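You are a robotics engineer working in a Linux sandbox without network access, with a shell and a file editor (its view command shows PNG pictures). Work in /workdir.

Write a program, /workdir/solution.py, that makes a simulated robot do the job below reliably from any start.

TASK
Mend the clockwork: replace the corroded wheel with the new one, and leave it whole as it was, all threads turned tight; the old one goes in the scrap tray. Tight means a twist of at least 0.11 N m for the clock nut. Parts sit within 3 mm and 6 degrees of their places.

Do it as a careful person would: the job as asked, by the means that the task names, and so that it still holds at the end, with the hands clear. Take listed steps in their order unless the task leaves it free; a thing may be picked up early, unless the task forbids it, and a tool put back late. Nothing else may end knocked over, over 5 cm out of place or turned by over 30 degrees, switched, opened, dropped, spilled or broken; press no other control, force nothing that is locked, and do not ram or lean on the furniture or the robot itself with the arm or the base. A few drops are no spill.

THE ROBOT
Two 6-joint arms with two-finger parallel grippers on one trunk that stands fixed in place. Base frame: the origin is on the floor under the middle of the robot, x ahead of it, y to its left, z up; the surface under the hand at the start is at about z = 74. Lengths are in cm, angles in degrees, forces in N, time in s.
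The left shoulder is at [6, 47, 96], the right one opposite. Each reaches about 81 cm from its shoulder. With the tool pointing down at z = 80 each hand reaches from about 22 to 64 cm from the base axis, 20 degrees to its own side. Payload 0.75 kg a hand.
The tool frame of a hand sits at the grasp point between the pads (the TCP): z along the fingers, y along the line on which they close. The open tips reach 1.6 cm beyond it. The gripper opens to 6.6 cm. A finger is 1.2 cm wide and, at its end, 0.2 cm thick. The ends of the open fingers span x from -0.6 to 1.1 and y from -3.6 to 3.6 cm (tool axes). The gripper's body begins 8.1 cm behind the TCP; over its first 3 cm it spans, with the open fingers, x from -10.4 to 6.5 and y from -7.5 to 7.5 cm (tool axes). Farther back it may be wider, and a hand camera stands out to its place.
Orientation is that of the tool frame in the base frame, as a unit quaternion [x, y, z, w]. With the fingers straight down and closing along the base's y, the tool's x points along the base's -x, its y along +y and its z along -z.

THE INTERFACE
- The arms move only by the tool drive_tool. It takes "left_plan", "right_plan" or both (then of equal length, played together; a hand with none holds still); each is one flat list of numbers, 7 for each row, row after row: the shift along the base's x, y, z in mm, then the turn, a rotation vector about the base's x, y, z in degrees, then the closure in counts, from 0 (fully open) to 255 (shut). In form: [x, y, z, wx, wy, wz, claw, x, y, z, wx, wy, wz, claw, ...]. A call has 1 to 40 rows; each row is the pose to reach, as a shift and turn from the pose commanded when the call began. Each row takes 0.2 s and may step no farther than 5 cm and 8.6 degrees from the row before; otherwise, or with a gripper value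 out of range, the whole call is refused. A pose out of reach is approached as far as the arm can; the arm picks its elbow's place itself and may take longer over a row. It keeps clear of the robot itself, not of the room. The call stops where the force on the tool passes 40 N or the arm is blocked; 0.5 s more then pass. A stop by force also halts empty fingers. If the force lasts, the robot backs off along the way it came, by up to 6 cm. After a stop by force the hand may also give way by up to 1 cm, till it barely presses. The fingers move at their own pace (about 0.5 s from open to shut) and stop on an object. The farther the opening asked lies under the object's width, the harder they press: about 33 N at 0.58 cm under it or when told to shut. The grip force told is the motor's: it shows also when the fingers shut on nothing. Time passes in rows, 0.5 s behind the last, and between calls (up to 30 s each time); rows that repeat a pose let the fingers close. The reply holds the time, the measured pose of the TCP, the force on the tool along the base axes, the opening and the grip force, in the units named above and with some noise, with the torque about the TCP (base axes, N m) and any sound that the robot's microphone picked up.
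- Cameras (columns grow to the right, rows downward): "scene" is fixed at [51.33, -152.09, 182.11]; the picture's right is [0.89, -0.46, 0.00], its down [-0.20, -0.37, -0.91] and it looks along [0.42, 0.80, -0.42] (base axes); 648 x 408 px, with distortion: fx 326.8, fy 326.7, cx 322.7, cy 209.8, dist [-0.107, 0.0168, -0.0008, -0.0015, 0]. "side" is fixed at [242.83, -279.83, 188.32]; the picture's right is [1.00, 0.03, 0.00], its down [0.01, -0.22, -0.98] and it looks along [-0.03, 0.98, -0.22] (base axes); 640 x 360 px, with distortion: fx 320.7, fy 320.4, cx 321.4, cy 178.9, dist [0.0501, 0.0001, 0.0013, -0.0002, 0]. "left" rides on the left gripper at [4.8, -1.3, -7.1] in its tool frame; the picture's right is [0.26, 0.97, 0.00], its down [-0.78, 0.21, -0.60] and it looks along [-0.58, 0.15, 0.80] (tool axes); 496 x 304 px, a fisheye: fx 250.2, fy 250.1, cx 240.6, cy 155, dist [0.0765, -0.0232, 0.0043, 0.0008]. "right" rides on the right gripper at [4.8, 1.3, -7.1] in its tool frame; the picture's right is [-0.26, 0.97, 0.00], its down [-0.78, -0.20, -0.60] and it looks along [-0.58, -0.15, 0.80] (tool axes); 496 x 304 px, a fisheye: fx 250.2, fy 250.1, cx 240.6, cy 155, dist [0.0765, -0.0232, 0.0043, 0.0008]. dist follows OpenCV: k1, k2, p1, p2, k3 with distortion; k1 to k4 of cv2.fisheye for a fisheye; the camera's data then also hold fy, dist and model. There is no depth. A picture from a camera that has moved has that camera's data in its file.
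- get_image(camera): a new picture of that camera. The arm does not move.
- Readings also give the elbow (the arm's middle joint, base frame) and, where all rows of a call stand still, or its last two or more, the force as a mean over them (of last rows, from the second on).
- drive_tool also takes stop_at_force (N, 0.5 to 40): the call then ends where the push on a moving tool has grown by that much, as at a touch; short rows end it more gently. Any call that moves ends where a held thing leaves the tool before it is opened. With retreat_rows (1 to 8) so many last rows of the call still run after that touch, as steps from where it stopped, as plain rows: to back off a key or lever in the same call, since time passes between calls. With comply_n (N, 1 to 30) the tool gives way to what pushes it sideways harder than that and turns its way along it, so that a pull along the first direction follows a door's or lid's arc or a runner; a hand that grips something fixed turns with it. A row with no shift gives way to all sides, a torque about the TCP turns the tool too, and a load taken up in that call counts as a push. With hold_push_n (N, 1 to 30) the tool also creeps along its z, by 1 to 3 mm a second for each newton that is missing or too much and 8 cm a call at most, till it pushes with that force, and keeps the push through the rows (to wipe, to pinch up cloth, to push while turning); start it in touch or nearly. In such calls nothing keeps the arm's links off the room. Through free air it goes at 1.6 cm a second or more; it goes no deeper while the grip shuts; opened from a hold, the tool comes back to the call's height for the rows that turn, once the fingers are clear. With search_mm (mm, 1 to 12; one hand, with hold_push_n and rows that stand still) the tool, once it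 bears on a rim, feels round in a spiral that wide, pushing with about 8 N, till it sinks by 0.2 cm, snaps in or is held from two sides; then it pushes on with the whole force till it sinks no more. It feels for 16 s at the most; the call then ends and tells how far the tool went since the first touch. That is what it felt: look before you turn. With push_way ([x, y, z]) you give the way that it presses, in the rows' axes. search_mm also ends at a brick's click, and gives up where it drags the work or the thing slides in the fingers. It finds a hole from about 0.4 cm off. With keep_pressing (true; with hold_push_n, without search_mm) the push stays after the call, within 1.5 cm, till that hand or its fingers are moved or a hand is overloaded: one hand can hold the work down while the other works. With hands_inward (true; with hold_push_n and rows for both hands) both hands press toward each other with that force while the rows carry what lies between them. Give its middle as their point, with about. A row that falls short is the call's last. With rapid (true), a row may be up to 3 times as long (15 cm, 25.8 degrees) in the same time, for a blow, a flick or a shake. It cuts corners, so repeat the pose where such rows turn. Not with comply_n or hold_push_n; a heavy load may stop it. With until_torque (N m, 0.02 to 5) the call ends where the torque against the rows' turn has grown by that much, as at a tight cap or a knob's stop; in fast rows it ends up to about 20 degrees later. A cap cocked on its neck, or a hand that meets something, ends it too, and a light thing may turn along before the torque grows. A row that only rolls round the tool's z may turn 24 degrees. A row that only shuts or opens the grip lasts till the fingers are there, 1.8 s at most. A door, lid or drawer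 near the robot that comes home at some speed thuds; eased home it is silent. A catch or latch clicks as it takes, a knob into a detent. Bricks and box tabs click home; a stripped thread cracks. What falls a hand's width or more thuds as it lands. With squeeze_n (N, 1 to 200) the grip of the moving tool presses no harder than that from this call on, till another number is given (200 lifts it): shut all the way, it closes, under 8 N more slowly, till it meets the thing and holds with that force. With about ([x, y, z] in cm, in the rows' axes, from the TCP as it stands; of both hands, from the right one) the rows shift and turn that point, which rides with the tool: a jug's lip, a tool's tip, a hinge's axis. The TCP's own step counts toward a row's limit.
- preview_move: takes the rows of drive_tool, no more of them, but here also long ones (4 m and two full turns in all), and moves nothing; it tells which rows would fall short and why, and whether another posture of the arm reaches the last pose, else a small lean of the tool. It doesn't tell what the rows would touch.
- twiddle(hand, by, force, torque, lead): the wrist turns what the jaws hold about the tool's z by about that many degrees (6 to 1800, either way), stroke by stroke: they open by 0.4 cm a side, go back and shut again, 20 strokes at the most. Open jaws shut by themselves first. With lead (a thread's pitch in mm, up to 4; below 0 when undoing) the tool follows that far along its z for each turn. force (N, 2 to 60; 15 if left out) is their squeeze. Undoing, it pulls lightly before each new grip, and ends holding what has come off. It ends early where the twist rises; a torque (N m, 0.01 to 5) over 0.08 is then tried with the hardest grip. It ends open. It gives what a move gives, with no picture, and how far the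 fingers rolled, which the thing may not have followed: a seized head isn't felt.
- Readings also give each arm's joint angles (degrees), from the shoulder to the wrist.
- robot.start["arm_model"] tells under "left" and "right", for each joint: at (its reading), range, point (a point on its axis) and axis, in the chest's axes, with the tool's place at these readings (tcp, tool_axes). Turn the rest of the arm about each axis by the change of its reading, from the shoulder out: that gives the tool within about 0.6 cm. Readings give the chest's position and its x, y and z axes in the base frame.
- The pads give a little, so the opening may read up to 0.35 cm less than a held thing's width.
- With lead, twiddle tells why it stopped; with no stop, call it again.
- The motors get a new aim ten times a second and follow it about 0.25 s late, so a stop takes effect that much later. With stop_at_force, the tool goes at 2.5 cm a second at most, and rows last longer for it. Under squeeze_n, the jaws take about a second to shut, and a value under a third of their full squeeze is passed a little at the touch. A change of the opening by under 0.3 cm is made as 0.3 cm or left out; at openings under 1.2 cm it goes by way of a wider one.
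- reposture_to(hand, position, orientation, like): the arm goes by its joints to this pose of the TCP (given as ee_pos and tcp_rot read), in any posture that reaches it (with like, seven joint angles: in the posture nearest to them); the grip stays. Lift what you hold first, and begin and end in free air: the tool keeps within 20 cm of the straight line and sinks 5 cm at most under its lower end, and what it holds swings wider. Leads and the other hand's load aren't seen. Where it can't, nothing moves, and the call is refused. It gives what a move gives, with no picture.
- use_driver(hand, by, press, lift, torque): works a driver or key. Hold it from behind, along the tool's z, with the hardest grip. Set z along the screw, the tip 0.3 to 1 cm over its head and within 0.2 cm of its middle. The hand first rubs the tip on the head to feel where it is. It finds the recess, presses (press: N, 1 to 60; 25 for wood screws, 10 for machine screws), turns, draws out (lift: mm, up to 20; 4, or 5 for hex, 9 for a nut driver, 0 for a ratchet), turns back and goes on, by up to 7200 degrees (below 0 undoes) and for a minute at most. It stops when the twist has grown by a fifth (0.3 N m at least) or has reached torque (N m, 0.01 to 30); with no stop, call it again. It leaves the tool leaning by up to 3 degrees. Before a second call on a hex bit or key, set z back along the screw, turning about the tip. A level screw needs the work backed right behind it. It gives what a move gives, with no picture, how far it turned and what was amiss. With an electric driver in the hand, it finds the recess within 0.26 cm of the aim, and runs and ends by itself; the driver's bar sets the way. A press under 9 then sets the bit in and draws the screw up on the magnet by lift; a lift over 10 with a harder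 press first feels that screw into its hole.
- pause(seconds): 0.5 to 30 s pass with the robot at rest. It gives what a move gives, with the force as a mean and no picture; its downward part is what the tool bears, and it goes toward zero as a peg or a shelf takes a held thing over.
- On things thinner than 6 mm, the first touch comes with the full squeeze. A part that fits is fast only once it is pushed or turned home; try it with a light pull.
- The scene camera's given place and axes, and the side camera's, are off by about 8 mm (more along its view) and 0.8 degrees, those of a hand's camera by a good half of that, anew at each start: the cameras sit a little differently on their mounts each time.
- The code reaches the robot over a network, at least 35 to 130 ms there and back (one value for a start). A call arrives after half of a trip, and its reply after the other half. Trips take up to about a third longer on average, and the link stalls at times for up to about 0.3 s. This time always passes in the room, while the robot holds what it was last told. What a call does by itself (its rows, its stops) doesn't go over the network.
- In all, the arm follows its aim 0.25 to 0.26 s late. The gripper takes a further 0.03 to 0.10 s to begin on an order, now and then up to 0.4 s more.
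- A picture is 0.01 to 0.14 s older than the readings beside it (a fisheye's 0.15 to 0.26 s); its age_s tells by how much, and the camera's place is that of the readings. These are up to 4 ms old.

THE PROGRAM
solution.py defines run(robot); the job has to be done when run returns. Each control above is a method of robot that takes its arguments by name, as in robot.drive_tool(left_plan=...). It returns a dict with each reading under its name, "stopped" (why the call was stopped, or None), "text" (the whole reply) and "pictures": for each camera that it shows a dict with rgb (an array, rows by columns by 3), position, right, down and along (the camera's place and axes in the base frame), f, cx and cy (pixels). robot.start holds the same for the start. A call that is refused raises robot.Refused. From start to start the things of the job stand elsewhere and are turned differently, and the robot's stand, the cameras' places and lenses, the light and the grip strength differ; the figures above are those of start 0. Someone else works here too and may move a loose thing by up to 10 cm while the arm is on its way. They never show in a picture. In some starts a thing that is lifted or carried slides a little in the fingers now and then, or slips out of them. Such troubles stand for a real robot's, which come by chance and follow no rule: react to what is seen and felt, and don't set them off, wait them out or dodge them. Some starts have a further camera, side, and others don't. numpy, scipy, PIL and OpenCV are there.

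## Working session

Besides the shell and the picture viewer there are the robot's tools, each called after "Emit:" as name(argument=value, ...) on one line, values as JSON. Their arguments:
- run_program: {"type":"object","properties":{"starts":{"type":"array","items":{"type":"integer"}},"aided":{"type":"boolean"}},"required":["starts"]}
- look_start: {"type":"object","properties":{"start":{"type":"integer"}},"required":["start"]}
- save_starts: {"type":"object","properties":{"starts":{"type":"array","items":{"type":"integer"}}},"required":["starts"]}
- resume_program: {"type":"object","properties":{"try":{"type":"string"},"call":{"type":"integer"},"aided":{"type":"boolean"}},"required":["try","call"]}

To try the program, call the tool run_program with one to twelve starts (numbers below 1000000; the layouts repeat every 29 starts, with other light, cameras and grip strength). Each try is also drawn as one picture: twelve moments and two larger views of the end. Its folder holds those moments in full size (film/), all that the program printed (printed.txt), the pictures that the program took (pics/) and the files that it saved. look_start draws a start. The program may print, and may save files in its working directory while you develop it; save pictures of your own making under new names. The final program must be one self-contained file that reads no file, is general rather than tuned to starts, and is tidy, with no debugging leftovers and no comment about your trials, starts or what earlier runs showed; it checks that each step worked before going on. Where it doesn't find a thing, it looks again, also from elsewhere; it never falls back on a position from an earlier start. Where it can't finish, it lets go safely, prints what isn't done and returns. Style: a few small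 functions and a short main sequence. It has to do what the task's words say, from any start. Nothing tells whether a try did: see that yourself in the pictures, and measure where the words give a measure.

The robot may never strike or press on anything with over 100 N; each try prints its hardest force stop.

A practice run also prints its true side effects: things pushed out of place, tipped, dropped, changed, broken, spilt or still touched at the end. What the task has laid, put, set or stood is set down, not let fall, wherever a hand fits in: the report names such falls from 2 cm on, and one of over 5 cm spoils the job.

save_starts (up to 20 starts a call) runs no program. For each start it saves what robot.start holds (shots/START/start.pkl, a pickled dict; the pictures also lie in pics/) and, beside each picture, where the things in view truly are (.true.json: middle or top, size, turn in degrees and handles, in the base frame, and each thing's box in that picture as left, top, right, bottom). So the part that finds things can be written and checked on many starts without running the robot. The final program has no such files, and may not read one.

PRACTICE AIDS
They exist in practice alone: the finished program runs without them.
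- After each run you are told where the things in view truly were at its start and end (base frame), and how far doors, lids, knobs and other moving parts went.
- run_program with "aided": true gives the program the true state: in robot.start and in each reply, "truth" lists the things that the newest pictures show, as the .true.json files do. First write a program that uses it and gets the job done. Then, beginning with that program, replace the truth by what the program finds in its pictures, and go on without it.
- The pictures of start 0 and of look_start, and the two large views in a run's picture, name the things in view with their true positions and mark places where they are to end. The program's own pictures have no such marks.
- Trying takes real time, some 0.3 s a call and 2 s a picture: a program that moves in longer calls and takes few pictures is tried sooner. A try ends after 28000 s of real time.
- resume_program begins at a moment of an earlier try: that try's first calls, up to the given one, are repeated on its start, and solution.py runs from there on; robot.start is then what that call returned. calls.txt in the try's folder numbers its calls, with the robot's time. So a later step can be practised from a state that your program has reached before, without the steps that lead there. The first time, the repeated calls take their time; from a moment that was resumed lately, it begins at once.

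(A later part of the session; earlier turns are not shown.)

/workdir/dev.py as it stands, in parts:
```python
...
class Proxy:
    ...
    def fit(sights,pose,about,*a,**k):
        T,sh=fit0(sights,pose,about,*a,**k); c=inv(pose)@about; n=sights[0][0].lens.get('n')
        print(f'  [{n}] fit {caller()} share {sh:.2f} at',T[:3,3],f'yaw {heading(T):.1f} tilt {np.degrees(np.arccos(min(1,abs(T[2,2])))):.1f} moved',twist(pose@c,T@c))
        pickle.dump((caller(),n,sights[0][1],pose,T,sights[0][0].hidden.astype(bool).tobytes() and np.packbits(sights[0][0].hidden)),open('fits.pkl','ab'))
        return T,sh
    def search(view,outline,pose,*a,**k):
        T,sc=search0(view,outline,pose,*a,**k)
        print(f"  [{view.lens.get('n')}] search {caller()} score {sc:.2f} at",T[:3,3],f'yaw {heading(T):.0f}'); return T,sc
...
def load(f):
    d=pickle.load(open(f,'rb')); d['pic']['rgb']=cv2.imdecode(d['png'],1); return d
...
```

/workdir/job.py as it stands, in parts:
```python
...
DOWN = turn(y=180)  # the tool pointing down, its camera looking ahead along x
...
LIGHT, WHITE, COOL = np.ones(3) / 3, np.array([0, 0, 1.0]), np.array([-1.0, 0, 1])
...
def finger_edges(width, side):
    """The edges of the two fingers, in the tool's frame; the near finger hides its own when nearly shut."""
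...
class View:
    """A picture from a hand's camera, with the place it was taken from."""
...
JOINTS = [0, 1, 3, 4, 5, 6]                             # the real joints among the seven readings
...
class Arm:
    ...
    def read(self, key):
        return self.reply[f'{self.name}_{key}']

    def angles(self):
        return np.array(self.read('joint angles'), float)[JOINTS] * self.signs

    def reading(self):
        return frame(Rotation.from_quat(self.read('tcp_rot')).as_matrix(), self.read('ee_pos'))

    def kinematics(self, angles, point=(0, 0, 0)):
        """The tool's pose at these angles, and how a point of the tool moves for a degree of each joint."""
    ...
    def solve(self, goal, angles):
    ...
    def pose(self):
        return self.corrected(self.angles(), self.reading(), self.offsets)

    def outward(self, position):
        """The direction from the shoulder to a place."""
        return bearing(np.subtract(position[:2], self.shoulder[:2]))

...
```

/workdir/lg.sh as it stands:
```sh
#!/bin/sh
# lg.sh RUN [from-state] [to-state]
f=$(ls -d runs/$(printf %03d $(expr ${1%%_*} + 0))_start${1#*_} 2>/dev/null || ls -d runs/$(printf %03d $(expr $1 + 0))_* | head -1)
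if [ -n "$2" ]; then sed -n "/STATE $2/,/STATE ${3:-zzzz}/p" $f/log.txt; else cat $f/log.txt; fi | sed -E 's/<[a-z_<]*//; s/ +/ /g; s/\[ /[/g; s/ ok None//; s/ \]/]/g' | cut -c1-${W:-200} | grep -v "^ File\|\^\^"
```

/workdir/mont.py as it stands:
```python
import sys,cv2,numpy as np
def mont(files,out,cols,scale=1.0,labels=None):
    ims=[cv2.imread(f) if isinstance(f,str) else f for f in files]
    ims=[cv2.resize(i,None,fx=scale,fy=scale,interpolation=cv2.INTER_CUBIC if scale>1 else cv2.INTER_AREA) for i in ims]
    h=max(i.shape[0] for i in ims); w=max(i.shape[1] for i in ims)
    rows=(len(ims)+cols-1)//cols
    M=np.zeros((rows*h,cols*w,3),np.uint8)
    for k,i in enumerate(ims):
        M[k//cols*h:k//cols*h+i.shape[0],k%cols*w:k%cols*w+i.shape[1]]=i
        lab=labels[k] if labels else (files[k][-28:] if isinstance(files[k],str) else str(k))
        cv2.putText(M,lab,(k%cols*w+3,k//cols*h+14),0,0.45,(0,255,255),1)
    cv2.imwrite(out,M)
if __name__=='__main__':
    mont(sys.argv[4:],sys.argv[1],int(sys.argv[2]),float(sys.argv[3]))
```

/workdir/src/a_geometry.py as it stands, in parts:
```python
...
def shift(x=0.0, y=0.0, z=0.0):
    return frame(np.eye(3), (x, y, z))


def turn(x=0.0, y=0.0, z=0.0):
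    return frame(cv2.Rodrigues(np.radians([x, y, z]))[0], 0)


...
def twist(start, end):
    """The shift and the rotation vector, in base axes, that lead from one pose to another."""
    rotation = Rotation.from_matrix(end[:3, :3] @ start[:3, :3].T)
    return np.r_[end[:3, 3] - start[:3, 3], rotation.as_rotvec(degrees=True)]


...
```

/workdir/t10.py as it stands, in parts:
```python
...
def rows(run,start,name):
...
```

```bash
cd /workdir && W=190 ./lg.sh 50_55 on_minute_hand | grep -v "servo\|fit \|search" | head -70
```

```text
=== STATE on_minute_hand t=981.0 calls 828
 truth minute hand [50.2, -6.9, 85.7] yaw -16 tilt 2 z [85.1, 86.4]
 slide pick 5 calls left -0.03 err [0.06 -0.01 0.03 0. -0.06 -0.07] z/F 0.00/1 -0.35/1 -0.59/1 -0.61/-0 -0.73/-0
 grip grab 2.09 30.5 N at [35.35 -21.93 76.05] F [3.3, 0.7, 2.8]
 truth clock nut [34.3, -22.5, 79.4] yaw 180 tilt 0 z [78.7, 80.2]
 truth clock nut [47.2, -6.1, 89.6] yaw 240 tilt 4 z [88.8, 90.4]
 GAP clock nut [0.16 -0.26 1.89 0.27 -4.48 -0.28] HELD [0.17 0.02 2.1 0.01 0.81 -0.33]
 truth clock nut [46.7, -6.0, 89.3] yaw 240 tilt 4 z [88.5, 90.2]
 GAP clock nut [-0.14 -0.1 1.72 0.35 -3.84 -0.71] HELD [0.19 -0.02 2.04 -0.03 0.19 0.01]
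 slide mount 6 calls left 1.02 err [0. -0.06 -1.02 -3.69 3.03 -0.13] z/F 0.00/1 -0.52/1 -0.63/1 -0.64/3 -0.64/4 -0.65/6
 >> drive_tool the right tool went since the first touch: [0.1, -0.25, -0.8] | stopped in row 2 (right hand): it sank and bears again, or is held from two sides; the commanded pose is now th
 slide mount 1 calls left 0.22 err [-0.1 0.15 -0.22 -4.42 3.38 -0.44] z/F 0.00/5
 truth minute hand [50.2, -6.9, 85.8] yaw -16 tilt 2 z [85.1, 86.4]
 truth clock nut [47.0, -5.9, 87.6] yaw 228 tilt 0 z [86.8, 88.3]
 GAP clock nut [0.12 -0. -0.09 0.48 -4.61 2.02] HELD [-0.08 0.01 2.04 0.11 -0.76 -1.37]
 roll -167 -> q6 -164.7 at [47.59 -4.93 89.57] F [3.3, 3.0, -0.6] T [-0.01, 0.03, 0.01] 3.51
 grip stroke 2.03 30.1 N at [47.7 -4.82 88.8] F [6.2, 6.1, -0.2]
 >> drive_tool stopped in row 17 (right hand): the held thing left the tool; the commanded pose is now the measured one
 roll 329 -> q6 144.8 at [47.32 -4.54 89.78] F [0.3, 0.7, 0.4] T [0.0, 0.04, -0.03] 0.0
 roll -310 -> q6 -164.6 at [47.39 -4.67 88.88] F [8.3, 8.2, 0.6] T [-0.01, 0.05, -0.06] 3.4
 grip stroke 2.01 29.4 N at [47.63 -4.86 88.35] F [7.8, 7.4, 2.1]
 roll 330 -> q6 164.3 at [47.52 -4.94 88.31] F [5.3, 6.5, 2.3] T [-0.18, 0.01, 0.06] 1.99
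 roll -330 -> q6 -164.2 at [47.61 -4.93 88.] F [6.3, 4.8, -0.5] T [-0.03, -0.01, -0.05] 3.4
 grip stroke 1.99 29.8 N at [47.69 -4.85 88.52] F [-4.2, -5.3, -2.6]
 >> drive_tool right hand out of reach, approached as far as the arm can: row 6 (row 6: the arm is stretched; short by 0.3 cm and 8.0 degrees)
 roll 329 -> q6 -56.5 at [47.35 -5.5 88.85] F [-9.4, -10.4, 1.7] T [-0.01, -0.25, 0.15] 2.01
 >> drive_tool right hand out of reach, approached as far as the arm can: row 2 (row 2: the arm is stretched; short by 0.2 cm and 7.0 degrees)
 roll -109 -> q6 -84.9 at [47.03 -4.72 88.73] F [1.9, 1.4, 0.0] T [-0.11, 0.03, -0.08] 3.4
 grip stroke 2.03 30.4 N at [47.44 -4.89 88.58] F [7.7, 7.1, 1.1]
 >> drive_tool right hand out of reach, approached as far as the arm can: row 8 (row 8: the arm is stretched; short by 0.2 cm and 8.0 degrees)
 roll 250 -> q6 60.7 at [47.12 -5.32 88.51] F [-5.8, -6.7, -0.1] T [0.04, -0.12, 0.08] 2.01
 >> drive_tool right hand out of reach, approached as far as the arm can: row 2 (row 2: the arm is stretched; short by 0.2 cm and 8.0 degrees)
 roll -226 -> q6 31.2 at [46.93 -4.65 89.16] F [1.4, 2.6, 3.3] T [-0.14, -0.02, -0.09] 3.4
 grip stroke 2.05 30.0 N at [47.72 -4.97 88.3] F [-0.5, 1.5, 0.8]
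 >> drive_tool right hand out of reach, approached as far as the arm can: row 7 (row 7: the arm is stretched; short by 0.2 cm and 15.0 degrees)
 roll 134 -> q6 149.1 at [47.05 -5.57 88.16] F [-10.6, -9.7, -0.6] T [-0.02, 0.03, 0.08] 2.01
 >> drive_tool right hand out of reach, approached as far as the arm can: row 2 (row 2: the arm is stretched; short by 0.2 cm and 8.0 degrees)
 roll -314 -> q6 118.7 at [47.37 -5.12 87.96] F [2.4, 2.0, -1.4] T [-0.04, 0.01, -0.03] 3.4
 grip stroke 2.01 29.9 N at [47.44 -4.77 88.69] F [-0.7, -2.1, -0.2]
 roll 47 -> q6 165.3 at [47.52 -4.78 88.68] F [-4.4, -5.5, -1.9] T [0.11, 0.05, 0.05] 1.99
 >> drive_tool right hand out of reach, approached as far as the arm can: row 11 (row 11: the arm is stretched; short by 0.2 cm and 12.0 degrees)
 roll -330 -> q6 -36.6 at [47.39 -4.84 89.32] F [-1.4, -0.5, 0.9] T [-0.04, 0.05, -0.02] 3.4
 grip stroke 2.07 29.6 N at [47.42 -4.68 88.62] F [-2.1, -0.4, -0.1]
 >> drive_tool right hand out of reach, approached as far as the arm can: row 7 (row 7: the arm is stretched; short by 0.2 cm and 4.0 degrees)
 roll 202 -> q6 87.1 at [47.4 -5.52 88.48] F [-6.9, -8.7, 0.7] T [0.06, -0.09, 0.09] 2.05
 >> drive_tool right hand out of reach, approached as far as the arm can: row 2 (row 2: the arm is stretched; short by 0.2 cm and 8.0 degrees)
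 roll -252 -> q6 57.0 at [47.02 -4.89 88.77] F [-1.6, -1.3, -1.1] T [-0.04, -0.07, -0.03] 3.46
 grip stroke 2.07 30.4 N at [47.74 -5.11 88.39] F [1.8, 0.7, -0.2]
 >> drive_tool right hand out of reach, approached as far as the arm can: row 6 (row 6: the arm is stretched; short by 0.2 cm and 18.0 degrees)
 roll 108 -> q6 147.2 at [47.46 -4.99 89.7] F [-5.1, -6.5, 5.2] T [0.03, -0.08, 0.1] 2.01
 >> drive_tool right hand out of reach, approached as far as the arm can: row 3 (row 3: the arm is stretched; short by 0.2 cm and 12.0 degrees)
 roll -312 -> q6 101.1 at [47.17 -4.33 88.88] F [2.4, 3.4, 1.7] T [-0.04, 0.06, -0.01] 3.38
 grip stroke 1.99 29.9 N at [47.3 -5.06 88.65] F [-1.6, -1.7, 8.5]
 roll 64 -> q6 164.5 at [47.27 -5.1 88.6] F [-11.8, -11.2, 0.6] T [0.0, 0.1, 0.07] 1.99
 >> drive_tool right hand out of reach, approached as far as the arm can: row 12 (row 12: the arm is stretched; short by 0.2 cm and 4.0 degrees)
 roll -330 -> q6 -63.6 at [47.57 -4.87 88.84] F [-3.4, -2.0, 0.2] T [-0.01, 0.02, -0.09] 3.42
 grip stroke 2.05 29.9 N at [47.3 -4.74 88.58] F [4.6, 5.2, 1.2]
 >> drive_tool right hand out of reach, approached as far as the arm can: row 7 (row 7: the arm is stretched; short by 0.2 cm and 11.0 degrees)
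 roll 229 -> q6 57.8 at [47.33 -5.34 88.55] F [-2.9, -4.1, 1.2] T [-0.08, 0.01, 0.08] 2.01
 >> drive_tool right hand out of reach, approached as far as the arm can: row 2 (row 2: the arm is stretched; short by 0.2 cm and 7.0 degrees)
 roll -223 -> q6 28.9 at [46.96 -4.75 88.73] F [-1.3, -0.8, -0.9] T [0.03, -0.06, -0.06] 3.42
 grip stroke 2.03 29.9 N at [47.71 -4.86 88.47] F [8.3, 8.3, 1.1]
 >> drive_tool right hand out of reach, approached as far as the arm can: row 7 (row 7: the arm is stretched; short by 0.2 cm and 4.0 degrees)
 roll 136 -> q6 160.6 at [47.05 -5.44 88.41] F [-7.4, -7.5, -1.3] T [-0.13, 0.21, 0.06] 2.01
 >> drive_tool right hand out of reach, approached as far as the arm can: row 2 (row 2: the arm is stretched; short by 0.2 cm and 8.0 degrees)
 roll -326 -> q6 130.9 at [47.53 -5.15 89.48] F [-1.5, -1.4, 0.8] T [0.0, -0.03, -0.06] 3.4
 grip stroke 1.99 29.8 N at [47.39 -4.84 88.29] F [3.9, 4.4, 1.0]
 roll 35 -> q6 164.7 at [47.49 -4.85 88.3] F [-6.8, -6.4, -1.9] T [0.15, 0.04, 0.04] 1.99
 >> drive_tool right hand out of reach, approached as far as the arm can: row 17 (row 17: the arm is stretched; short by 0.2 cm and 3.0 degrees)
 truth new wheel [44.9, -2.2, 81.7] yaw 16 tilt 0 z [80.8, 82.5]
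```

```bash
cd /workdir && cat tr.py; cat > an4.py <<'P'
import sys,glob,pickle,re
from dev import *
def trace(run):
    out=[]
    with open(f'{run}/trace.pkl','rb') as f:
        try:
            while True: out.append(pickle.load(f))
        except EOFError: pass
    return out
if __name__=='__main__':
  for run in sorted(glob.glob(f'runs/{sys.argv[1]}_*')):
    T=trace(run)
    try: b=pickle.load(open(run+'/state_arms.pkl','rb'))[2]
    except Exception: continue
    a=b.worker; q=np.array([t[4][a.name+'_joint angles'] for t in T if 'stroke' in t[3] and a.name+'_joint angles' in t[4]])
    print(run,a.name,'dist %.1f'%norm((b.clock[:3,3]-a.shoulder)[:2]),'off',a.offsets,'stroke q',np.median(q,0)[JOINTS],'min',q[:,3].min())
    k=0
    for t in T:
        m=re.search(r'(left|right) hand out of reach.*?\(row \d+: (.*?)\)( |$|\n)',t[4].get('text',''))
        if m and k<3: print('     ',t[0],t[3],m.group(1),m.group(2),t[4][m.group(1)+'_joint angles']); k+=1
P
python3 an4.py 050; python3 - <<'P'
import pickle
s=pickle.load(open('/workdir/shots/0/start.pkl','rb'))
print(s['arm_model']['right'])
P
```

```text
"""tr.py RUN from to [arm]"""
import sys,pickle
from dv import runof,np
def trace(run):
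    out=[]
    try:
        with open(f'{runof(run)}/trace.pkl','rb') as f:
            while True: out.append(pickle.load(f))
    except EOFError: pass
    return out
if __name__=='__main__':
    arm='right'
    for n,k,kw,who,rep,slack in trace(sys.argv[1]):
        arm='left' if 'left_plan' in kw else 'right' if 'right_plan' in kw else arm
        if int(sys.argv[2])<=n<=int(sys.argv[3]) and k!='get_image':
            p=np.reshape(kw.get(arm+'_plan',[0]*7),(-1,7))
            print(n,who[:26],arm[0],len(p),np.round(p[-1],1).tolist(),'->',rep[arm+'_ee_pos'],rep[arm+'_joint angles'] if 'j' in sys.argv else '','F',rep[arm+'_ft_force'],'T',rep[arm+'_wrist_torque'],'w',rep[arm+'_gripper_width'],rep[arm+'_grip_force'],(rep['stopped'] or '')[:30])
runs/050_start45 right dist 57.9 off [-1.58  0.24  0.04  3.83  1.04 -1.96] stroke q [51.5 56.9 30.6 -3.5 92.3 45.1] min 13.9
      145 drive<move<travel right the arm is stretched; short by 0.3 cm and 3.0 degrees [52.2, 59.2, 0.0, 13.3, -6.0, 104.7, -50.3]
      156 drive<roll<stroke right the arm is stretched; short by 0.2 cm and 14.0 degrees [51.9, 59.1, 0.0, 13.9, -5.5, 103.2, 59.4]
runs/050_start46 left dist 54.6 off [-0.84  0.58 -0.17  3.72  1.39  4.16] stroke q [41.6  42.6  57.    3.8  77.75 12.3 ] min 39.1
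runs/050_start47 right dist 49.5 off [ 1.01  0.13  0.4  -1.35 -1.66  3.49] stroke q [ 41.1  33.1  74.5   1.2  74.4 -21.9] min 63.3
runs/050_start48 right dist 51.1 off [ 1.39  0.35  0.19 -3.23 -0.2   1.24] stroke q [ 46.6   36.1   68.8    3.    75.65 -10.4 ] min 62.4
runs/050_start49 right dist 51.5 off [ 0.64  0.38 -0.11 -1.16  1.39 -1.44] stroke q [ 41.8   36.7   68.4    1.1   73.65 -17.1 ] min 59.7
runs/050_start50 left dist 55.7 off [ 1.38  0.31 -0.23 -2.02  1.21  1.76] stroke q [52.9  46.25 50.65 -2.   81.75  1.55] min 39.6
runs/050_start51 left dist 58.6 off [-0.61  0.42 -0.66 -0.8   0.03  2.2 ] stroke q [ 44.2   58.8   26.9   -0.9   94.65 -45.45] min 13.1
      138 drive<move<travel left the arm is stretched; short by 0.2 cm and 7.0 degrees [44.1, 58.6, 0.0, 13.1, 0.4, 104.6, 42.5]
      152 drive<nudge<slide left the arm is stretched; short by 0.7 cm and 1.0 degrees [44.2, 64.2, 0.0, 12.7, -0.8, 103.4, 2.0]
      154 drive<nudge<slide left the arm is stretched; short by 0.7 cm and 0.0 degrees [44.2, 64.4, 0.0, 13.3, -0.8, 103.0, 2.0]
runs/050_start53 left dist 57.6 off [ 1.14  0.37 -0.09 -2.   -0.07 -2.52] stroke q [55.7  54.6  34.95 -1.9  90.95 15.5 ] min 14.9
      163 drive<move<travel left the arm is stretched; short by 0.2 cm and 3.0 degrees [55.1, 57.4, 0.0, 13.5, 0.1, 107.2, 70.0]
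runs/050_start54 right dist 52.7 off [ 0.12 -0.02  0.55  1.07 -1.68  2.16] stroke q [ 51.15  39.9   62.5   -1.2   79.3  -14.8 ] min 53.3
runs/050_start55 right dist 59.1 off [ 1.06  0.3   0.03  0.53 -3.95 -3.19] stroke q [44.3 59.2 25.7 -0.4 97.8 44.9] min 11.6
      147 drive<move<travel right the arm is stretched; short by 0.3 cm and 7.0 degrees [44.5, 57.7, 0.0, 14.6, -2.3, 106.1, -73.4]
      253 drive<slide<lift_off right the arm is stretched; short by 0.4 cm and 0.0 degrees [43.8, 62.8, 0.0, 16.0, -0.5, 104.6, 62.8]
      258 drive<slide<lift_off right the arm is stretched; short by 0.4 cm and 0.0 degrees [43.8, 62.9, 0.0, 14.5, -0.5, 106.2, 62.7]
runs/050_start56 right dist 49.8 off [ 1.    0.13  0.27 -3.86  1.45 -0.95] stroke q [ 45.6   33.5   73.9    3.9   71.55 -21.85] min 65.2
      502 drive<move<servo right joint 2 at its end (1 is at the shoulder); short by 2.3 cm and 2.0 degrees [64.6, 67.9, 0.0, 23.8, 3.7, 80.3, 6.4]
      503 drive<move<servo right joint 2 at its end (1 is at the shoulder); short by 2.4 cm and 2.0 degrees [64.6, 69.1, 0.0, 29.6, 3.8, 76.5, 6.5]
{'at': [50.21, 7.19, 0.01, 77.86, 0.07, 96.23, 49.93], 'range': [[-175.0, 175.0], [-104.0, 70.0], [0.0, 0.0], [2.0, 178.0], [-175.0, 175.0], [-105.0, 126.0], [-175.0, 175.0]], 'point': [[6.0, -47.0, -4.8], [6.0, -47.0, 0.0], [6.0, -47.0, 0.0], [12.19, -39.57, 29.02], [24.94, -24.26, 30.74], [31.31, -16.61, 31.6], [31.15, -16.78, 21.13]], 'axis': [[0.0, 0.0, 1.0], [-0.7684, 0.64, 0.0], [0.0, 0.0, 0.0], [-0.7684, 0.64, 0.0], [0.6376, 0.7655, 0.0861], [-0.7685, 0.6399, 0.0012], [-0.0153, -0.0164, -0.9997]], 'slides': [False, False, False, False, False, False, False], 'tcp': [31.02, -16.94, 11.63], 'tool_axes': [[-0.9999, -0.0041, 0.0146], [-0.0043, 0.9999, -0.0164], [-0.0145, -0.0164, -0.9998]]}
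```

```bash
cd /workdir && python3 tr.py 50_45 128 146 j | cut -c1-210; cat > an5.py <<'P'
from an4 import *
for run in ['runs/050_start55','runs/050_start51','runs/050_start46']:
    for n in 'arms plan loose off_dial_ring scrap on_hour_wheel set_hour on_minute_hand'.split():
        b=pickle.load(open(f'{run}/state_{n}.pkl','rb'))[2]; a=b.worker
        est=a.kinematics(a.angles()+a.slack)[0]@inv(a.kinematics(a.angles())[0])@a.reading()
        R=turn(z=-a.outward(a.pose()[:3,3]))[:3,:3]
        print(run[-2:],n[:8].ljust(8),'aim-read',R@twist(a.reading(),a.aim)[3:],'est-read',R@twist(a.reading(),est)[3:])
P
python3 an5.py; python3 - <<'P'
import json,glob,numpy as np
d=[]
for s in range(29):
    for f in glob.glob(f'/workdir/shots/{s}/pics/*scene*.true.json'):
        t=json.load(open(f)); t=t if isinstance(t,list) else t.get('things')
        for x in t:
            if x['name']=='clock movement': c=x['centre']; d.append(round(float(np.hypot(c[0]-6,47-abs(c[1]))),1))
print(sorted(d)); print(d)
P
```

```text
128 drive<grip<stroke r 3 [0.0, 0.0, 0.0, 0.0, 0.0, 0.0, 122.0] -> [43.34, -2.06, 88.32] [51.5, 56.6, 0.0, 32.0, -3.6, 91.1, -164.4] F [5.5, 6.3, 0.3] T [-0.01, -0.01, -0.07] w 3.49 0.0 
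129 drive<roll<stroke r 18 [0.0, 0.0, 0.0, 23.2, -1.9, -328.6, 122.0] -> [43.23, -2.1, 88.44] [51.5, 56.6, 0.0, 31.9, -3.5, 91.5, 164.3] F [-3.0, -5.1, -2.3] T [0.02, 0.0, 0.05] w 3.49 0.1 
130 drive<nudge<servo r 1 [7.8, -1.4, 9.0, 0.0, -0.0, -0.0, 122.0] -> [43.51, -1.76, 90.01] [51.5, 58.9, 0.0, 24.4, -3.5, 96.1, 163.9] F [-6.0, -7.3, -0.9] T [0.04, -0.02, -0.08] w 3.49 0.1 
131 drive<nudge<servo r 1 [-1.5, -2.7, 1.8, 0.0, -0.0, -0.0, 122.0] -> [43.35, -1.98, 88.87] [51.5, 58.6, 0.0, 27.2, -3.5, 94.6, 163.9] F [6.7, 8.5, 0.3] T [-0.05, -0.03, -0.04] w 3.49 0.0 
132 drive<grip<stroke r 3 [0.0, 0.0, 0.0, 0.0, 0.0, 0.0, 255.0] -> [43.36, -2.0, 88.89] [51.5, 58.5, 0.0, 27.3, -3.5, 94.5, 163.9] F [3.1, 4.0, 0.1] T [0.0, -0.07, -0.07] w 2.01 33.0 
133 drive<roll<stroke r 18 [0.0, 0.0, 0.7, -23.2, 1.9, 328.1, 255.0] -> [43.43, -2.06, 88.96] [51.4, 58.5, 0.0, 27.1, -3.4, 94.7, -164.8] F [-5.8, -5.3, -4.7] T [0.16, -0.14, -0.03] w 1.99 33.2 
134 drive<grip<stroke r 3 [0.0, 0.0, 0.0, 0.0, 0.0, 0.0, 122.0] -> [43.38, -2.08, 89.27] [51.4, 58.6, 0.0, 26.4, -3.4, 95.4, -164.8] F [-0.6, -1.6, -1.5] T [0.01, 0.01, -0.08] w 3.49 0.2 
135 drive<roll<stroke r 18 [0.0, 0.0, 0.0, 23.3, -1.9, -329.0, 122.0] -> [43.46, -2.05, 90.09] [51.4, 57.7, 0.0, 26.6, -3.5, 95.4, 164.1] F [-5.0, -7.6, -1.3] T [0.06, -0.01, 0.08] w 3.49 0.0 
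136 drive<nudge<servo r 1 [-6.6, 3.1, -14.5, 0.0, -0.0, -0.0, 122.0] -> [43.1, -2.13, 87.6] [51.6, 56.8, 0.0, 33.0, -3.5, 90.7, 165.3] F [8.1, 10.2, 0.8] T [0.02, 0.04, 0.04] w 3.49 0.0 
137 drive<move<servo r 3 [7.9, -3.9, 14.5, 1.0, -1.4, 1.0, 122.0] -> [43.29, -2.09, 88.76] [51.7, 55.1, 0.0, 34.1, -4.0, 89.9, 164.2] F [1.9, 3.2, -1.3] T [0.09, -0.02, -0.05] w 3.49 0.1 
138 drive<nudge<servo r 1 [1.3, 1.0, -0.6, 0.0, 0.0, -0.0, 122.0] -> [43.3, -2.11, 89.0] [51.6, 55.1, 0.0, 33.7, -4.0, 90.2, 164.2] F [-2.4, -1.9, -2.6] T [0.06, -0.02, -0.04] w 3.49 0.2 
139 drive<grip<stroke r 3 [0.0, 0.0, 0.0, 0.0, 0.0, 0.0, 255.0] -> [43.29, -2.09, 89.03] [51.6, 55.1, 0.0, 33.7, -3.8, 90.2, 163.9] F [-5.4, -6.0, -0.5] T [-0.06, -0.12, -0.02] w 2.01 33.0 
140 drive<roll<stroke r 18 [0.0, 0.0, 0.7, -31.1, -4.2, 327.4, 255.0] -> [43.7, -1.93, 90.3] [51.4, 55.2, 0.0, 31.1, -3.8, 91.4, -164.7] F [0.5, 1.6, -0.7] T [-0.03, 0.01, -0.06] w 1.99 33.4 
141 drive<nudge<ease r 1 [-0.3, 0.2, 0.8, 0.0, 0.0, -0.0, 255.0] -> [43.71, -1.93, 90.31] [51.4, 55.2, 0.0, 31.1, -3.8, 91.4, -164.7] F [-0.8, -0.9, 0.2] T [-0.04, -0.01, -0.06] w 1.99 33.5 
142 drive<grip<let_go r 3 [0.0, 0.0, 0.0, 0.0, 0.0, 0.0, 120.0] -> [43.77, -1.97, 90.4] [51.4, 55.2, 0.0, 30.9, -3.9, 91.6, -164.7] F [-0.7, -0.3, 0.2] T [-0.01, 0.06, -0.06] w 3.49 0.1 
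143 drive<move<let_go r 3 [-0.1, -0.1, 38.0, 1.8, -1.4, -0.2, 120.0] -> [43.71, -1.97, 92.76] [51.3, 54.9, 0.0, 26.8, -3.8, 95.2, -165.0] F [-1.9, -1.4, -3.1] T [-0.03, 0.04, -0.05] w 3.49 0.1 
144 drive<move<travel r 3 [-1.1, -1.4, 21.7, 1.5, -1.2, 0.1, 120.0] -> [43.82, -1.91, 95.0] [51.3, 51.9, 0.0, 28.5, -3.8, 93.9, -165.1] F [7.0, 9.6, 1.3] T [-0.01, 0.04, -0.06] w 3.49 0.1 
145 drive<move<travel r 24 [-7.0, 5.0, -9.0, 17.9, 5.2, -158.8, 120.0] -> [43.37, -2.08, 95.4] [52.2, 59.2, 0.0, 13.3, -6.0, 104.7, -50.3] F [-1.3, -2.2, 0.3] T [0.06, 0.01, 0.05] w 3.49 0.0 
146 drive<move<travel r 2 [-0.1, 0.0, 0.1, 0.7, 0.2, -6.9, 120.0] -> [43.27, -2.12, 95.4] [52.2, 58.6, 0.0, 14.5, -5.9, 104.3, -43.4] F [-0.8, -1.5, 0.8] T [0.05, -0.01, 0.05] w 3.49 0.1 
55 arms     aim-read [ 0.18 -2.41 -0.25] est-read [ 0.09 -0.52  0.01]
55 plan     aim-read [ 0.06 -2.07  0.08] est-read [-0.08 -1.28 -0.  ]
55 loose    aim-read [-0.14 -2.23  0.21] est-read [ 0.09 -0.52  0.6 ]
55 off_dial aim-read [ 1.59 -0.32 -0.26] est-read [-0.09 -0.32 -0.55]
55 scrap    aim-read [ 1.73 -0.88  0.19] est-read [ 0.11 -0.52 -0.  ]
55 on_hour_ aim-read [ 0.07 -1.48 -0.07] est-read [0.1  0.52 0.1 ]
55 set_hour aim-read [ 0.13 -1.52 -0.1 ] est-read [ 0.05 -1.08 -0.62]
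55 on_minut aim-read [-0.02 -1.69  0.16] est-read [-0.03  0.52 -0.36]
51 arms     aim-read [ 0.12 -2.49  0.31] est-read [ 0.1  -0.52  0.01]
51 plan     aim-read [ 0.21 -1.26  0.5 ] est-read [ 0.1  -0.52 -0.  ]
51 loose    aim-read [ 0.1  -2.55  0.59] est-read [ 0.03 -0.53  0.63]
51 off_dial aim-read [ 1.25 -1.34  1.63] est-read [ 0.1  -0.52 -0.02]
51 scrap    aim-read [0.05 0.3  1.5 ] est-read [-0.09 -1.08 -0.62]
51 on_hour_ aim-read [ 0.01 -1.6   0.2 ] est-read [-0.09 -1.08  0.02]
51 set_hour aim-read [-1.79 -2.25  0.82] est-read [-0.1  -1.08  0.61]
51 on_minut aim-read [-0.29 -0.85  0.07] est-read [-0.07 -1.08 -0.02]
46 arms     aim-read [ 0.04 -0.92  0.45] est-read [0.08 1.1  0.  ]
46 plan     aim-read [-0.21 -1.23  0.18] est-read [ 0.12 -0.34 -0.03]
46 loose    aim-read [ 0.07 -2.85  0.28] est-read [-0.1  -1.06  0.01]
46 off_dial aim-read [-0.19 -2.78  0.14] est-read [ 0.08 -1.06  0.57]
46 scrap    aim-read [-0.48 -0.87 -0.83] est-read [-0.11  0.5  -0.62]
46 on_hour_ aim-read [-0.72 -1.68 -0.52] est-read [ 0.09 -1.06  0.06]
46 set_hour aim-read [-0.93 -1.72 -0.58] est-read [ 0.13 -1.09 -0.43]
46 on_minut aim-read [-0.82 -1.8   0.23] est-read [-0.06 -1.1  -0.06]
[49.3, 50.4, 50.4, 51.2, 51.9, 52.4, 53.0, 53.6, 54.0, 54.1, 54.5, 54.6, 55.1, 55.6, 55.6, 55.7, 55.7, 55.7, 55.8, 56.3, 56.6, 56.9, 57.1, 57.4, 58.0, 58.1, 58.2, 58.4, 58.4]
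[58.2, 55.7, 55.7, 53.0, 54.6, 54.0, 53.6, 56.3, 54.1, 55.8, 55.6, 50.4, 58.4, 55.7, 57.1, 56.9, 58.0, 55.1, 49.3, 51.2, 51.9, 55.6, 58.4, 56.6, 57.4, 52.4, 58.1, 50.4, 54.5]
```

```bash
cd /workdir && cat > an6.py <<'P'
from an4 import *
X=[];Y=[];G=[]
for run in sorted(glob.glob('runs/050_*')+glob.glob('runs/049_*')):
    try: b=pickle.load(open(f'{run}/state_arms.pkl','rb'))[2]
    except Exception: continue
    T=[t for t in trace(run) if t[1]=='drive_tool']
    for ai,a in enumerate(b.arms):
        aim=DOWN.copy(); rows=[]
        for i,t in enumerate(T[:-1]):
            if a.name+'_plan' not in t[2]: continue
            if t[4]['stopped'] or 'out of reach' in t[4]['text']:
                if 'out of' in t[4]['text'] and run.endswith('55') : print(t[4]['stopped'],[l for l in t[4]['text'].split('\n') if 'reach' in l])
                break
            aim=turn(*t[2][a.name+'_plan'][-4:-1])@aim
            if 'move' in t[3] and len(t[2][a.name+'_plan'])<24*7:
                a.reply=t[4]; sl=T[i+1][5][ai]; q=a.angles()
                R=turn(z=-a.outward(a.reading()[:3,3]))[:3,:3]
                est=a.kinematics(q+sl)[0]@inv(a.kinematics(q)[0])@a.reading()
                e=R@twist(est,aim)[3:]; far=norm((a.reading()[:3,3]-a.shoulder)[:2]); el=norm((a.reading()[:3,3]-a.read('elbow'))[:2])
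                rows.append([*e,far,el,sl[1],sl[2],sl[4],t[0]])
        r=np.array(rows); X.append(r); print(run[-7:],a.name,len(r),'until',r[-1,-1],'mean',r[:,:3].mean(0),'sd',r[:,:3].std(0),'last',r[-1,:3])
X=np.vstack(X); A=np.c_[np.ones(len(X)),X[:,3:8]]; c=np.linalg.lstsq(A,X[:,1],rcond=None)[0]; print(c.round(4).tolist(),(X[:,1]-A@c).std(),X[:,1].std())
P
python3 an6.py | awk 'NR%2==0 || /\[None|None/' | tail -22; python3 an6.py | tail -1
```

```text
_start1 right 31 until 130.0 mean [ 0.07 -1.59 -0.21] sd [0.14 0.63 0.24] last [-0.12 -2.04 -0.41]
start15 right 69 until 567.0 mean [ 0.04 -1.44 -0.19] sd [0.1  0.53 0.19] last [ 0.03 -1.54 -0.2 ]
start17 right 40 until 493.0 mean [ 0.01 -1.25 -0.37] sd [0.18 0.53 0.25] last [-0.28 -1.28 -0.29]
_start2 right 67 until 624.0 mean [ 0.08 -1.25 -0.3 ] sd [0.13 0.51 0.21] last [-0.06 -1.63 -0.31]
start45 right 34 until 144.0 mean [ 0.06 -1.57 -0.24] sd [0.19 0.68 0.21] last [ 0.31 -2.   -0.45]
start46 right 40 until 555.0 mean [-0.03 -1.31 -0.38] sd [0.14 0.59 0.19] last [-0.08 -1.13 -0.43]
start47 right 140 until 495.0 mean [ 0.14 -1.42 -0.1 ] sd [0.18 0.46 0.26] last [ 0.28 -2.01  0.04]
start48 right 140 until 552.0 mean [ 0.12 -1.41 -0.19] sd [0.23 0.43 0.27] last [ 0.39 -2.12 -0.64]
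start49 right 187 until 674.0 mean [ 0.18 -1.65 -0.15] sd [0.16 0.42 0.26] last [ 0.35 -1.92 -0.25]
start50 right 42 until 460.0 mean [-0.05 -1.51 -0.22] sd [0.14 0.57 0.26] last [-0.01 -1.26  0.35]
start51 right 43 until 520.0 mean [-0.02 -1.5  -0.48] sd [0.15 0.63 0.22] last [-0.17 -2.69 -0.99]
start53 right 42 until 472.0 mean [ 0.01 -1.43 -0.14] sd [0.14 0.49 0.18] last [-0.07 -1.25 -0.25]
start54 right 173 until 723.0 mean [-0.09 -1.48 -0.11] sd [0.27 0.47 0.3 ] last [ 0.06 -1.27 -0.51]
None ['right hand out of reach, approached as far as the arm can: row 15 (row 15: the arm is stretched; short by 0.3 cm and 7.0 degrees)']
start56 left 35 until 491.0 mean [ 0.05 -1.33  0.41] sd [0.17 0.48 0.26] last [ 0.3  -1.27  0.68]
[-0.3344, -0.0353, 0.0099, -0.2374, -0.0103, -0.6265] 0.31910434649717245 0.526620553132982
[-0.3344, -0.0353, 0.0099, -0.2374, -0.0103, -0.6265] 0.31910434649717245 0.526620553132982
```

```bash
cd /workdir && cat > an7.py <<'P'
from an4 import *
X=[]
for run in sorted(glob.glob('runs/050_*'))[:8]:
    try: b=pickle.load(open(f'{run}/state_arms.pkl','rb'))[2]
    except Exception: continue
    T=[t for t in trace(run) if t[1]=='drive_tool']
    for ai,a in enumerate(b.arms):
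        prev=None
        for i,t in enumerate(T[:-1]):
            if a.name+'_plan' not in t[2]: continue
            a.reply=t[4]; cur=(a.solve(a.reading(),a.angles()),T[i+1][5][ai])
            ok='move' in t[3] and not t[4]['stopped'] and 'out of reach' not in t[4]['text'] and len(t[2][a.name+'_plan'])<24*7
            if ok and prev is not None and 'travel' in t[3]: X.append((a,prev,cur,np.array(t[2][a.name+'_plan'][-7:-1])/(10,10,10,1,1,1)))
            prev=cur if ok else None
X=X[::2]; print(len(X))
def sag(q,p):
    up,fore=np.radians(q[1]+11.2),np.radians(q[1]+q[2])
    return np.array([0,p[0]*np.sin(up)+p[1]*np.sin(fore),p[2]*np.sin(fore),0,0,0])
def res(p):
    return np.array([twist(a.kinematics(u[0]+u[1]+sag(u[0],p))[0],a.kinematics(v[0]+v[1]+sag(v[0],p))[0])-r for a,u,v,r in X])
print(res([0,0,0]).std(0)); p=least_squares(lambda p:res(p).ravel(),[-.5,-.5,-.5],loss='soft_l1',f_scale=0.2).x; print(p,res(p).std(0),np.median(abs(res(p)),0))
P
python3 an7.py
```

```text
660
[0.19 0.18 0.47 0.6  0.65 0.33]
[-1.5  -0.56 -0.25] [0.17 0.18 0.36 0.32 0.38 0.33] [0.1  0.1  0.16 0.18 0.2  0.2 ]
```

```bash
cd /workdir && python3 dv.py 50_52 3 1 0-5 p
```

```text
(no output)
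```

View /workdir/v/m1.png

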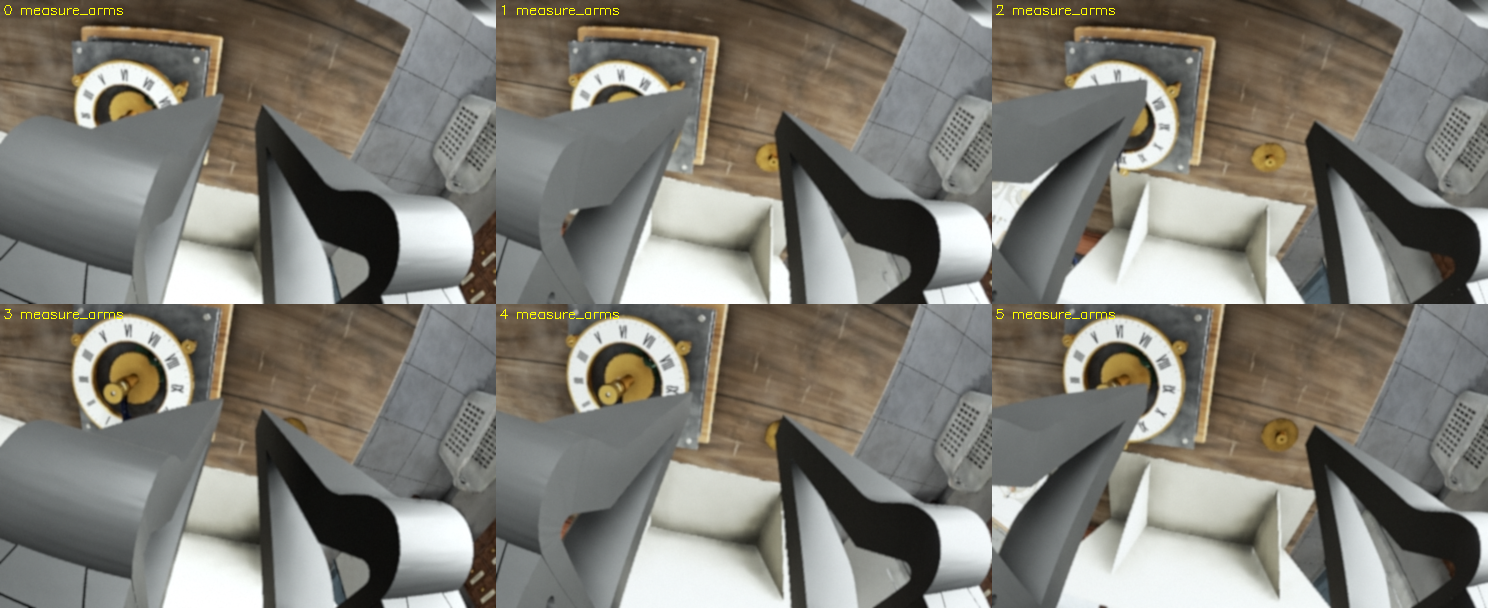

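```bash
cd /workdir && cat > t11.py <<'P'
from dev import *
def go(ds,side,mount,col):
    sights=[]
    for d in ds:
        e=finger_edges(d['width'],side); e[:,6:9]=col; sights.append((View(d['pic'],DOWN,mount),e))
    guesses = [search(*sights[-1], shift(z=z) @ DOWN, 1.2, 0.1)[0] for z in np.arange(-1, 1.1, 0.4)]
    fits = [fit(sights, guess, DOWN @ mount, (1, 1, 1, 1.5, 1.5, 1.5), (10, 7, 5, 3, 2, 2)) for guess in guesses]
    return max(fits, key=lambda r: r[1])
for run in sorted(glob.glob('runs/050_*')+glob.glob('runs/049_*')):
    for k in (0,3):
        ds=[load(f'{run}/snap_{n:03d}.pkl') for n in range(k,k+3)]
        side=1 if ds[0]['cam']=='left' else -1
        R=[go(ds,side,ds[0]['mount'],c) for c in (-LIGHT,(-1.3,0,0.8),(-1.8,0,1.4))]
        print(run[-2:],ds[0]['cam'][0],*[f'{s:.2f}' for _,s in R],twist(DOWN,R[0][0]),twist(R[0][0],R[1][0]),twist(R[0][0],R[2][0])[:3])
P
python3 t11.py
```

```text
t1 l 0.87 0.86 0.84 [-0.73  0.02 -0.37 -0.05  0.57 -0.13] [-0.    0.    0.01 -0.05  0.04 -0.09] [-0.01  0.    0.01]
t1 r 0.85 0.89 0.90 [-0.15 -0.21  0.1   1.05  0.06  0.13] [ 0.   -0.   -0.   -0.02 -0.03 -0.01] [ 0. -0. -0.]
15 l 0.92 0.90 0.90 [ 1.05 -0.08 -0.54 -0.05 -0.27 -0.12] [-0.   -0.    0.02 -0.02  0.03  0.03] [-0.01 -0.    0.03]
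15 r 0.94 0.96 0.96 [-0.37 -0.06 -0.08 -0.04  0.32  0.08] [-0.   -0.    0.    0.01 -0.    0.02] [-0. -0.  0.]
17 l 0.89 0.95 0.95 [ 0.18 -0.05 -0.24  0.18 -0.07  0.06] [-0.    0.    0.    0.01 -0.01 -0.01] [-0.    0.    0.01]
17 r 0.86 0.92 0.93 [ 0.04  0.37  0.07 -0.08 -0.21  0.18] [-0.   -0.    0.    0.02 -0.02  0.04] [-0.   -0.    0.01]
t2 l 0.86 0.89 0.89 [-0.66 -0.01  0.27 -0.31 -0.24  0.46] [ 0.    0.    0.    0.03 -0.03  0.01] [0. 0. 0.]
t2 r 0.88 0.90 0.90 [ 0.02 -0.   -0.14  0.13 -0.19 -0.24] [ 0.   -0.   -0.   -0.01 -0.04  0.01] [ 0. -0. -0.]
45 l 0.83 0.83 0.83 [-0.07 -0.09  0.07 -0.61 -0.25  0.04] [-0.    0.    0.   -0.01  0.01 -0.04] [-0.  0.  0.]
45 r 0.94 0.93 0.90 [-0.4  -0.   -0.3   0.02 -0.23  0.19] [ 0.    0.    0.01  0.01 -0.04  0.  ] [-0.    0.    0.01]
46 l 0.74 0.83 0.80 [-0.17 -0.48 -0.07 -0.23 -0.55 -0.01] [-0.    0.   -0.   -0.01  0.01 -0.04] [-0.  0. -0.]
46 r 0.82 0.87 0.89 [ 0.31 -0.45  0.03  0.03  0.18 -0.6 ] [-0.    0.    0.   -0.02 -0.01  0.  ] [-0. -0. -0.]
47 l 0.72 0.86 0.88 [ 0.53 -0.01 -0.96  0.18 -0.27 -0.18] [-0.01 -0.    0.    0.    0.11  0.09] [-0.01 -0.    0.01]
47 r 0.80 0.87 0.89 [-0.06 -0.07  0.25 -0.15 -0.48 -0.51] [-0.   -0.   -0.   -0.    0.    0.01] [-0. -0. -0.]
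48 l 0.77 0.89 0.89 [-0.52 -0.57  0.12 -0.48 -0.21 -0.2 ] [-0.    0.    0.   -0.    0.   -0.04] [-0.    0.    0.01]
48 r 0.69 0.75 0.75 [-0.68  0.15 -0.04  0.08  0.16 -0.59] [-0.    0.   -0.    0.01  0.04  0.02] [-0.01  0.   -0.01]
49 l 0.71 0.82 0.84 [ 0.16 -0.23 -0.16  0.09  0.18  0.45] [-0.01  0.    0.01 -0.02  0.02 -0.06] [-0.01  0.    0.01]
49 r 0.69 0.79 0.83 [ 0.8  -0.14 -0.72  0.36 -0.51 -0.26] [-0.    0.    0.   -0.03 -0.01 -0.03] [-0.  0.  0.]
50 l 0.60 0.74 0.79 [-0.12 -0.04  0.33 -0.15  0.16 -0.22] [ 0.    0.   -0.02  0.09 -0.08  0.06] [ 0.    0.   -0.02]
50 r 0.77 0.85 0.87 [ 0.06 -0.03  0.32  0.59 -0.53 -0.15] [-0.   -0.    0.   -0.02  0.03  0.  ] [-0. -0.  0.]
51 l 0.73 0.79 0.78 [-0.19  0.44  0.11 -0.33  0.27  0.14] [ 0.    0.01 -0.02  0.06 -0.07 -0.04] [ 0.    0.01 -0.03]
51 r 0.81 0.88 0.90 [ 0.2  -0.18  0.65  0.22 -0.68 -0.45] [ 0.   -0.    0.    0.01 -0.02  0.01] [ 0. -0.  0.]
52 l 0.29 0.79 0.82 [-0.25 -0.21  0.65 -0.65  0.53  0.45] [-0.18 -0.04 -0.54  0.48 -1.08 -0.35] [-0.18 -0.04 -0.55]
52 l 0.36 0.74 0.78 [-0.14 -0.21  0.01  0.33  0.55  3.15] [-0.29 -0.03  0.11 -0.55 -1.06 -3.08] [-0.29 -0.03  0.1 ]
53 l 0.84 0.92 0.93 [-0.48 -0.39  0.08 -0.25  0.1   0.04] [ 0.    0.   -0.01  0.02 -0.   -0.02] [ 0.    0.01 -0.01]
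53 r 0.97 0.98 0.98 [ 0.12 -0.67 -0.25  0.08 -0.1   0.09] [-0.    0.    0.01  0.   -0.    0.  ] [-0.    0.    0.01]
54 l 0.73 0.82 0.87 [ 0.54  0.16  0.48 -0.65 -0.81 -0.12] [-0.   -0.    0.01  0.01  0.05  0.  ] [-0.   -0.    0.01]
54 r 0.69 0.82 0.87 [-0.19  0.04 -0.02 -0.06 -0.24  0.2 ] [-0.    0.   -0.   -0.    0.05 -0.  ] [-0.   -0.   -0.01]
55 l 0.60 0.74 0.85 [ 0.31  0.09  0.7  -0.11 -0.09  0.43] [-0.   -0.    0.   -0.01 -0.02  0.03] [-0.01 -0.    0.  ]
55 r 0.56 0.73 0.75 [-0.42  0.42 -0.35 -0.28 -0.09 -0.38] [ 0.01 -0.02  0.19  0.28  0.37  0.61] [ 0.04 -0.01  0.23]
56 l 0.91 0.91 0.91 [ 0.41 -0.21  0.07 -0.02 -0.13 -0.09] [ 0.    0.   -0.    0.02 -0.01 -0.  ] [ 0.  0. -0.]
56 r 0.91 0.96 0.97 [-0.56  0.18  0.97 -0.28  0.28 -0.13] [ 0.    0.    0.    0.   -0.01  0.01] [0. 0. 0.]
```

```bash
cd /workdir && W=175 ./lg.sh 50_48 | grep -B4 -A14 "left the tool" | grep -v "fit settle" | head -60; for s in 46 47 49 50 51 53 54 56; do echo $s $(grep STATE runs/050_start$s/log.txt | awk '{printf "%s ", $NF-p; p=$NF}'); done
```

```text
 servo pick 1 calls err [0.02 0.04 -0.03 0.07 0.2 -0.52]
 slide pick 6 calls left 0.05 err [-0.09 0. -0.05 0.48 0.29 0.28] z/F 0.00/1 -0.28/1 -0.61/2 -0.78/1 -0.78/1 -0.79/1
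 servo pick 0 calls err [-0.09 0. -0.05 0.48 0.29 0.28]
 grip grab 1.43 33.1 N at [40.51 31.3 76.33] F [-1.0, -0.7, 0.6]
 >> drive_tool stopped in row 4 (left hand): the held thing left the tool; the commanded pose is now the measured one
 truth new wheel [40.1, 31.2, 74.9] yaw -89 tilt 0 z [74.0, 75.7]
 [40] fit see_clock share 0.99 at [40.22 -9.31 73.77] yaw 3.9 tilt 0.1 moved [0.12 -0.3 -0.23 0.08 0.03 -0.08]
 [41] search find_lost score 0.20 at [37.15 -6.06 80.58] yaw -41
 [42] search sight score 1.00 at [40.25 31.23 74.] yaw -29
 [43] search sight score 1.00 at [39.98 30.96 74.02] yaw -30
 servo pick 1 calls err [0.01 0.11 -0.04 0.02 -0.24 -0.51]
 slide pick 4 calls left 0.06 err [0.04 0.14 -0.06 0.48 0.55 0.19] z/F 0.00/2 -0.24/1 -0.53/2 -0.63/2
 servo pick 0 calls err [0.04 0.14 -0.06 0.48 0.55 0.19]
 grip grab 1.43 33.1 N at [39.93 30.92 76.28] F [0.2, 0.7, 3.4]
 truth new wheel [40.3, 31.2, 79.6] yaw -89 tilt 0 z [78.8, 80.5]
 [44] search see_load score 0.97 at [40.33 30.93 78.8] yaw -29
--
 servo pick 1 calls err [0.06 -0.1 -0.11 -0.3 0.18 0.35]
 slide pick 8 calls left 0.50 err [0.02 -0.01 -0.5 -0.76 0.74 -0.22] z/F 0.00/1 -0.23/1 -0.42/2 -0.68/2 -0.96/2 -1.13/2 -1.35/2 -1.37/5
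 grip grab 1.65 33.2 N at [40.31 -28.13 75.35] F [-2.0, -1.6, 2.7]
 >> drive_tool stopped in row 4 (right hand): the held thing left the tool; the commanded pose is now the measured one
 truth minute hand [43.9, -25.6, 74.5] yaw 36 tilt 0 z [74.0, 75.0]
 [71] fit see_clock share 0.96 at [40.36 -9.08 73.91] yaw 4.0 tilt 0.0 moved [0.01 0.02 -0.09 -0.01 0.03 0.05]
 [72] search find_lost score 0.06 at [40.77 -9.58 85.21] yaw 4
 [73] search sight score 0.87 at [41.24 -27.74 74.] yaw 17
 [73] search settle score 1.00 at [40.99 -27.57 74.] yaw 35
 [74] search sight score 0.86 at [40.88 -27.45 73.99] yaw 36
 [74] search settle score 1.00 at [40.89 -27.47 73.98] yaw 36
 servo pick 1 calls err [-0.07 0.05 -0.07 -0.27 0.22 0.37]
 slide pick 7 calls left 0.48 err [0.06 0.14 -0.48 0.04 0.07 0.15] z/F 0.00/1 -0.27/2 -0.50/2 -0.68/2 -0.99/-0 -1.18/1 -1.34/7
 grip grab 1.65 32.6 N at [41.25 -27.2 75.49] F [-2.5, -0.5, 1.2]
46 60 20 48 40 51 56 110 70 98 42 68 50 100 65 102 82 5
47 58 20 55 47 53 59 45 70 63 44 59 50 80 58 117 22 6
49 61 20 52 50 53 52 50 68 59 78 62 43 121 49 115 24 6
50 60 20 50 42 54 54 55 63 60 45 75 53 62 48 102 22 5
51 60 20 56 53 41 53 56 70 117 47 67 52 79 48 139 50 5
53 60 20 81 41 48 53 48 59 60 44 68 62 166 61 96 29 6
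54 58 20 59 46 56 58 49 68 67 97 68 46 61 52 106 28 5
56 58 20 51 42 52 54 48 69 63 103 61 71 78 58 94 23 5
```

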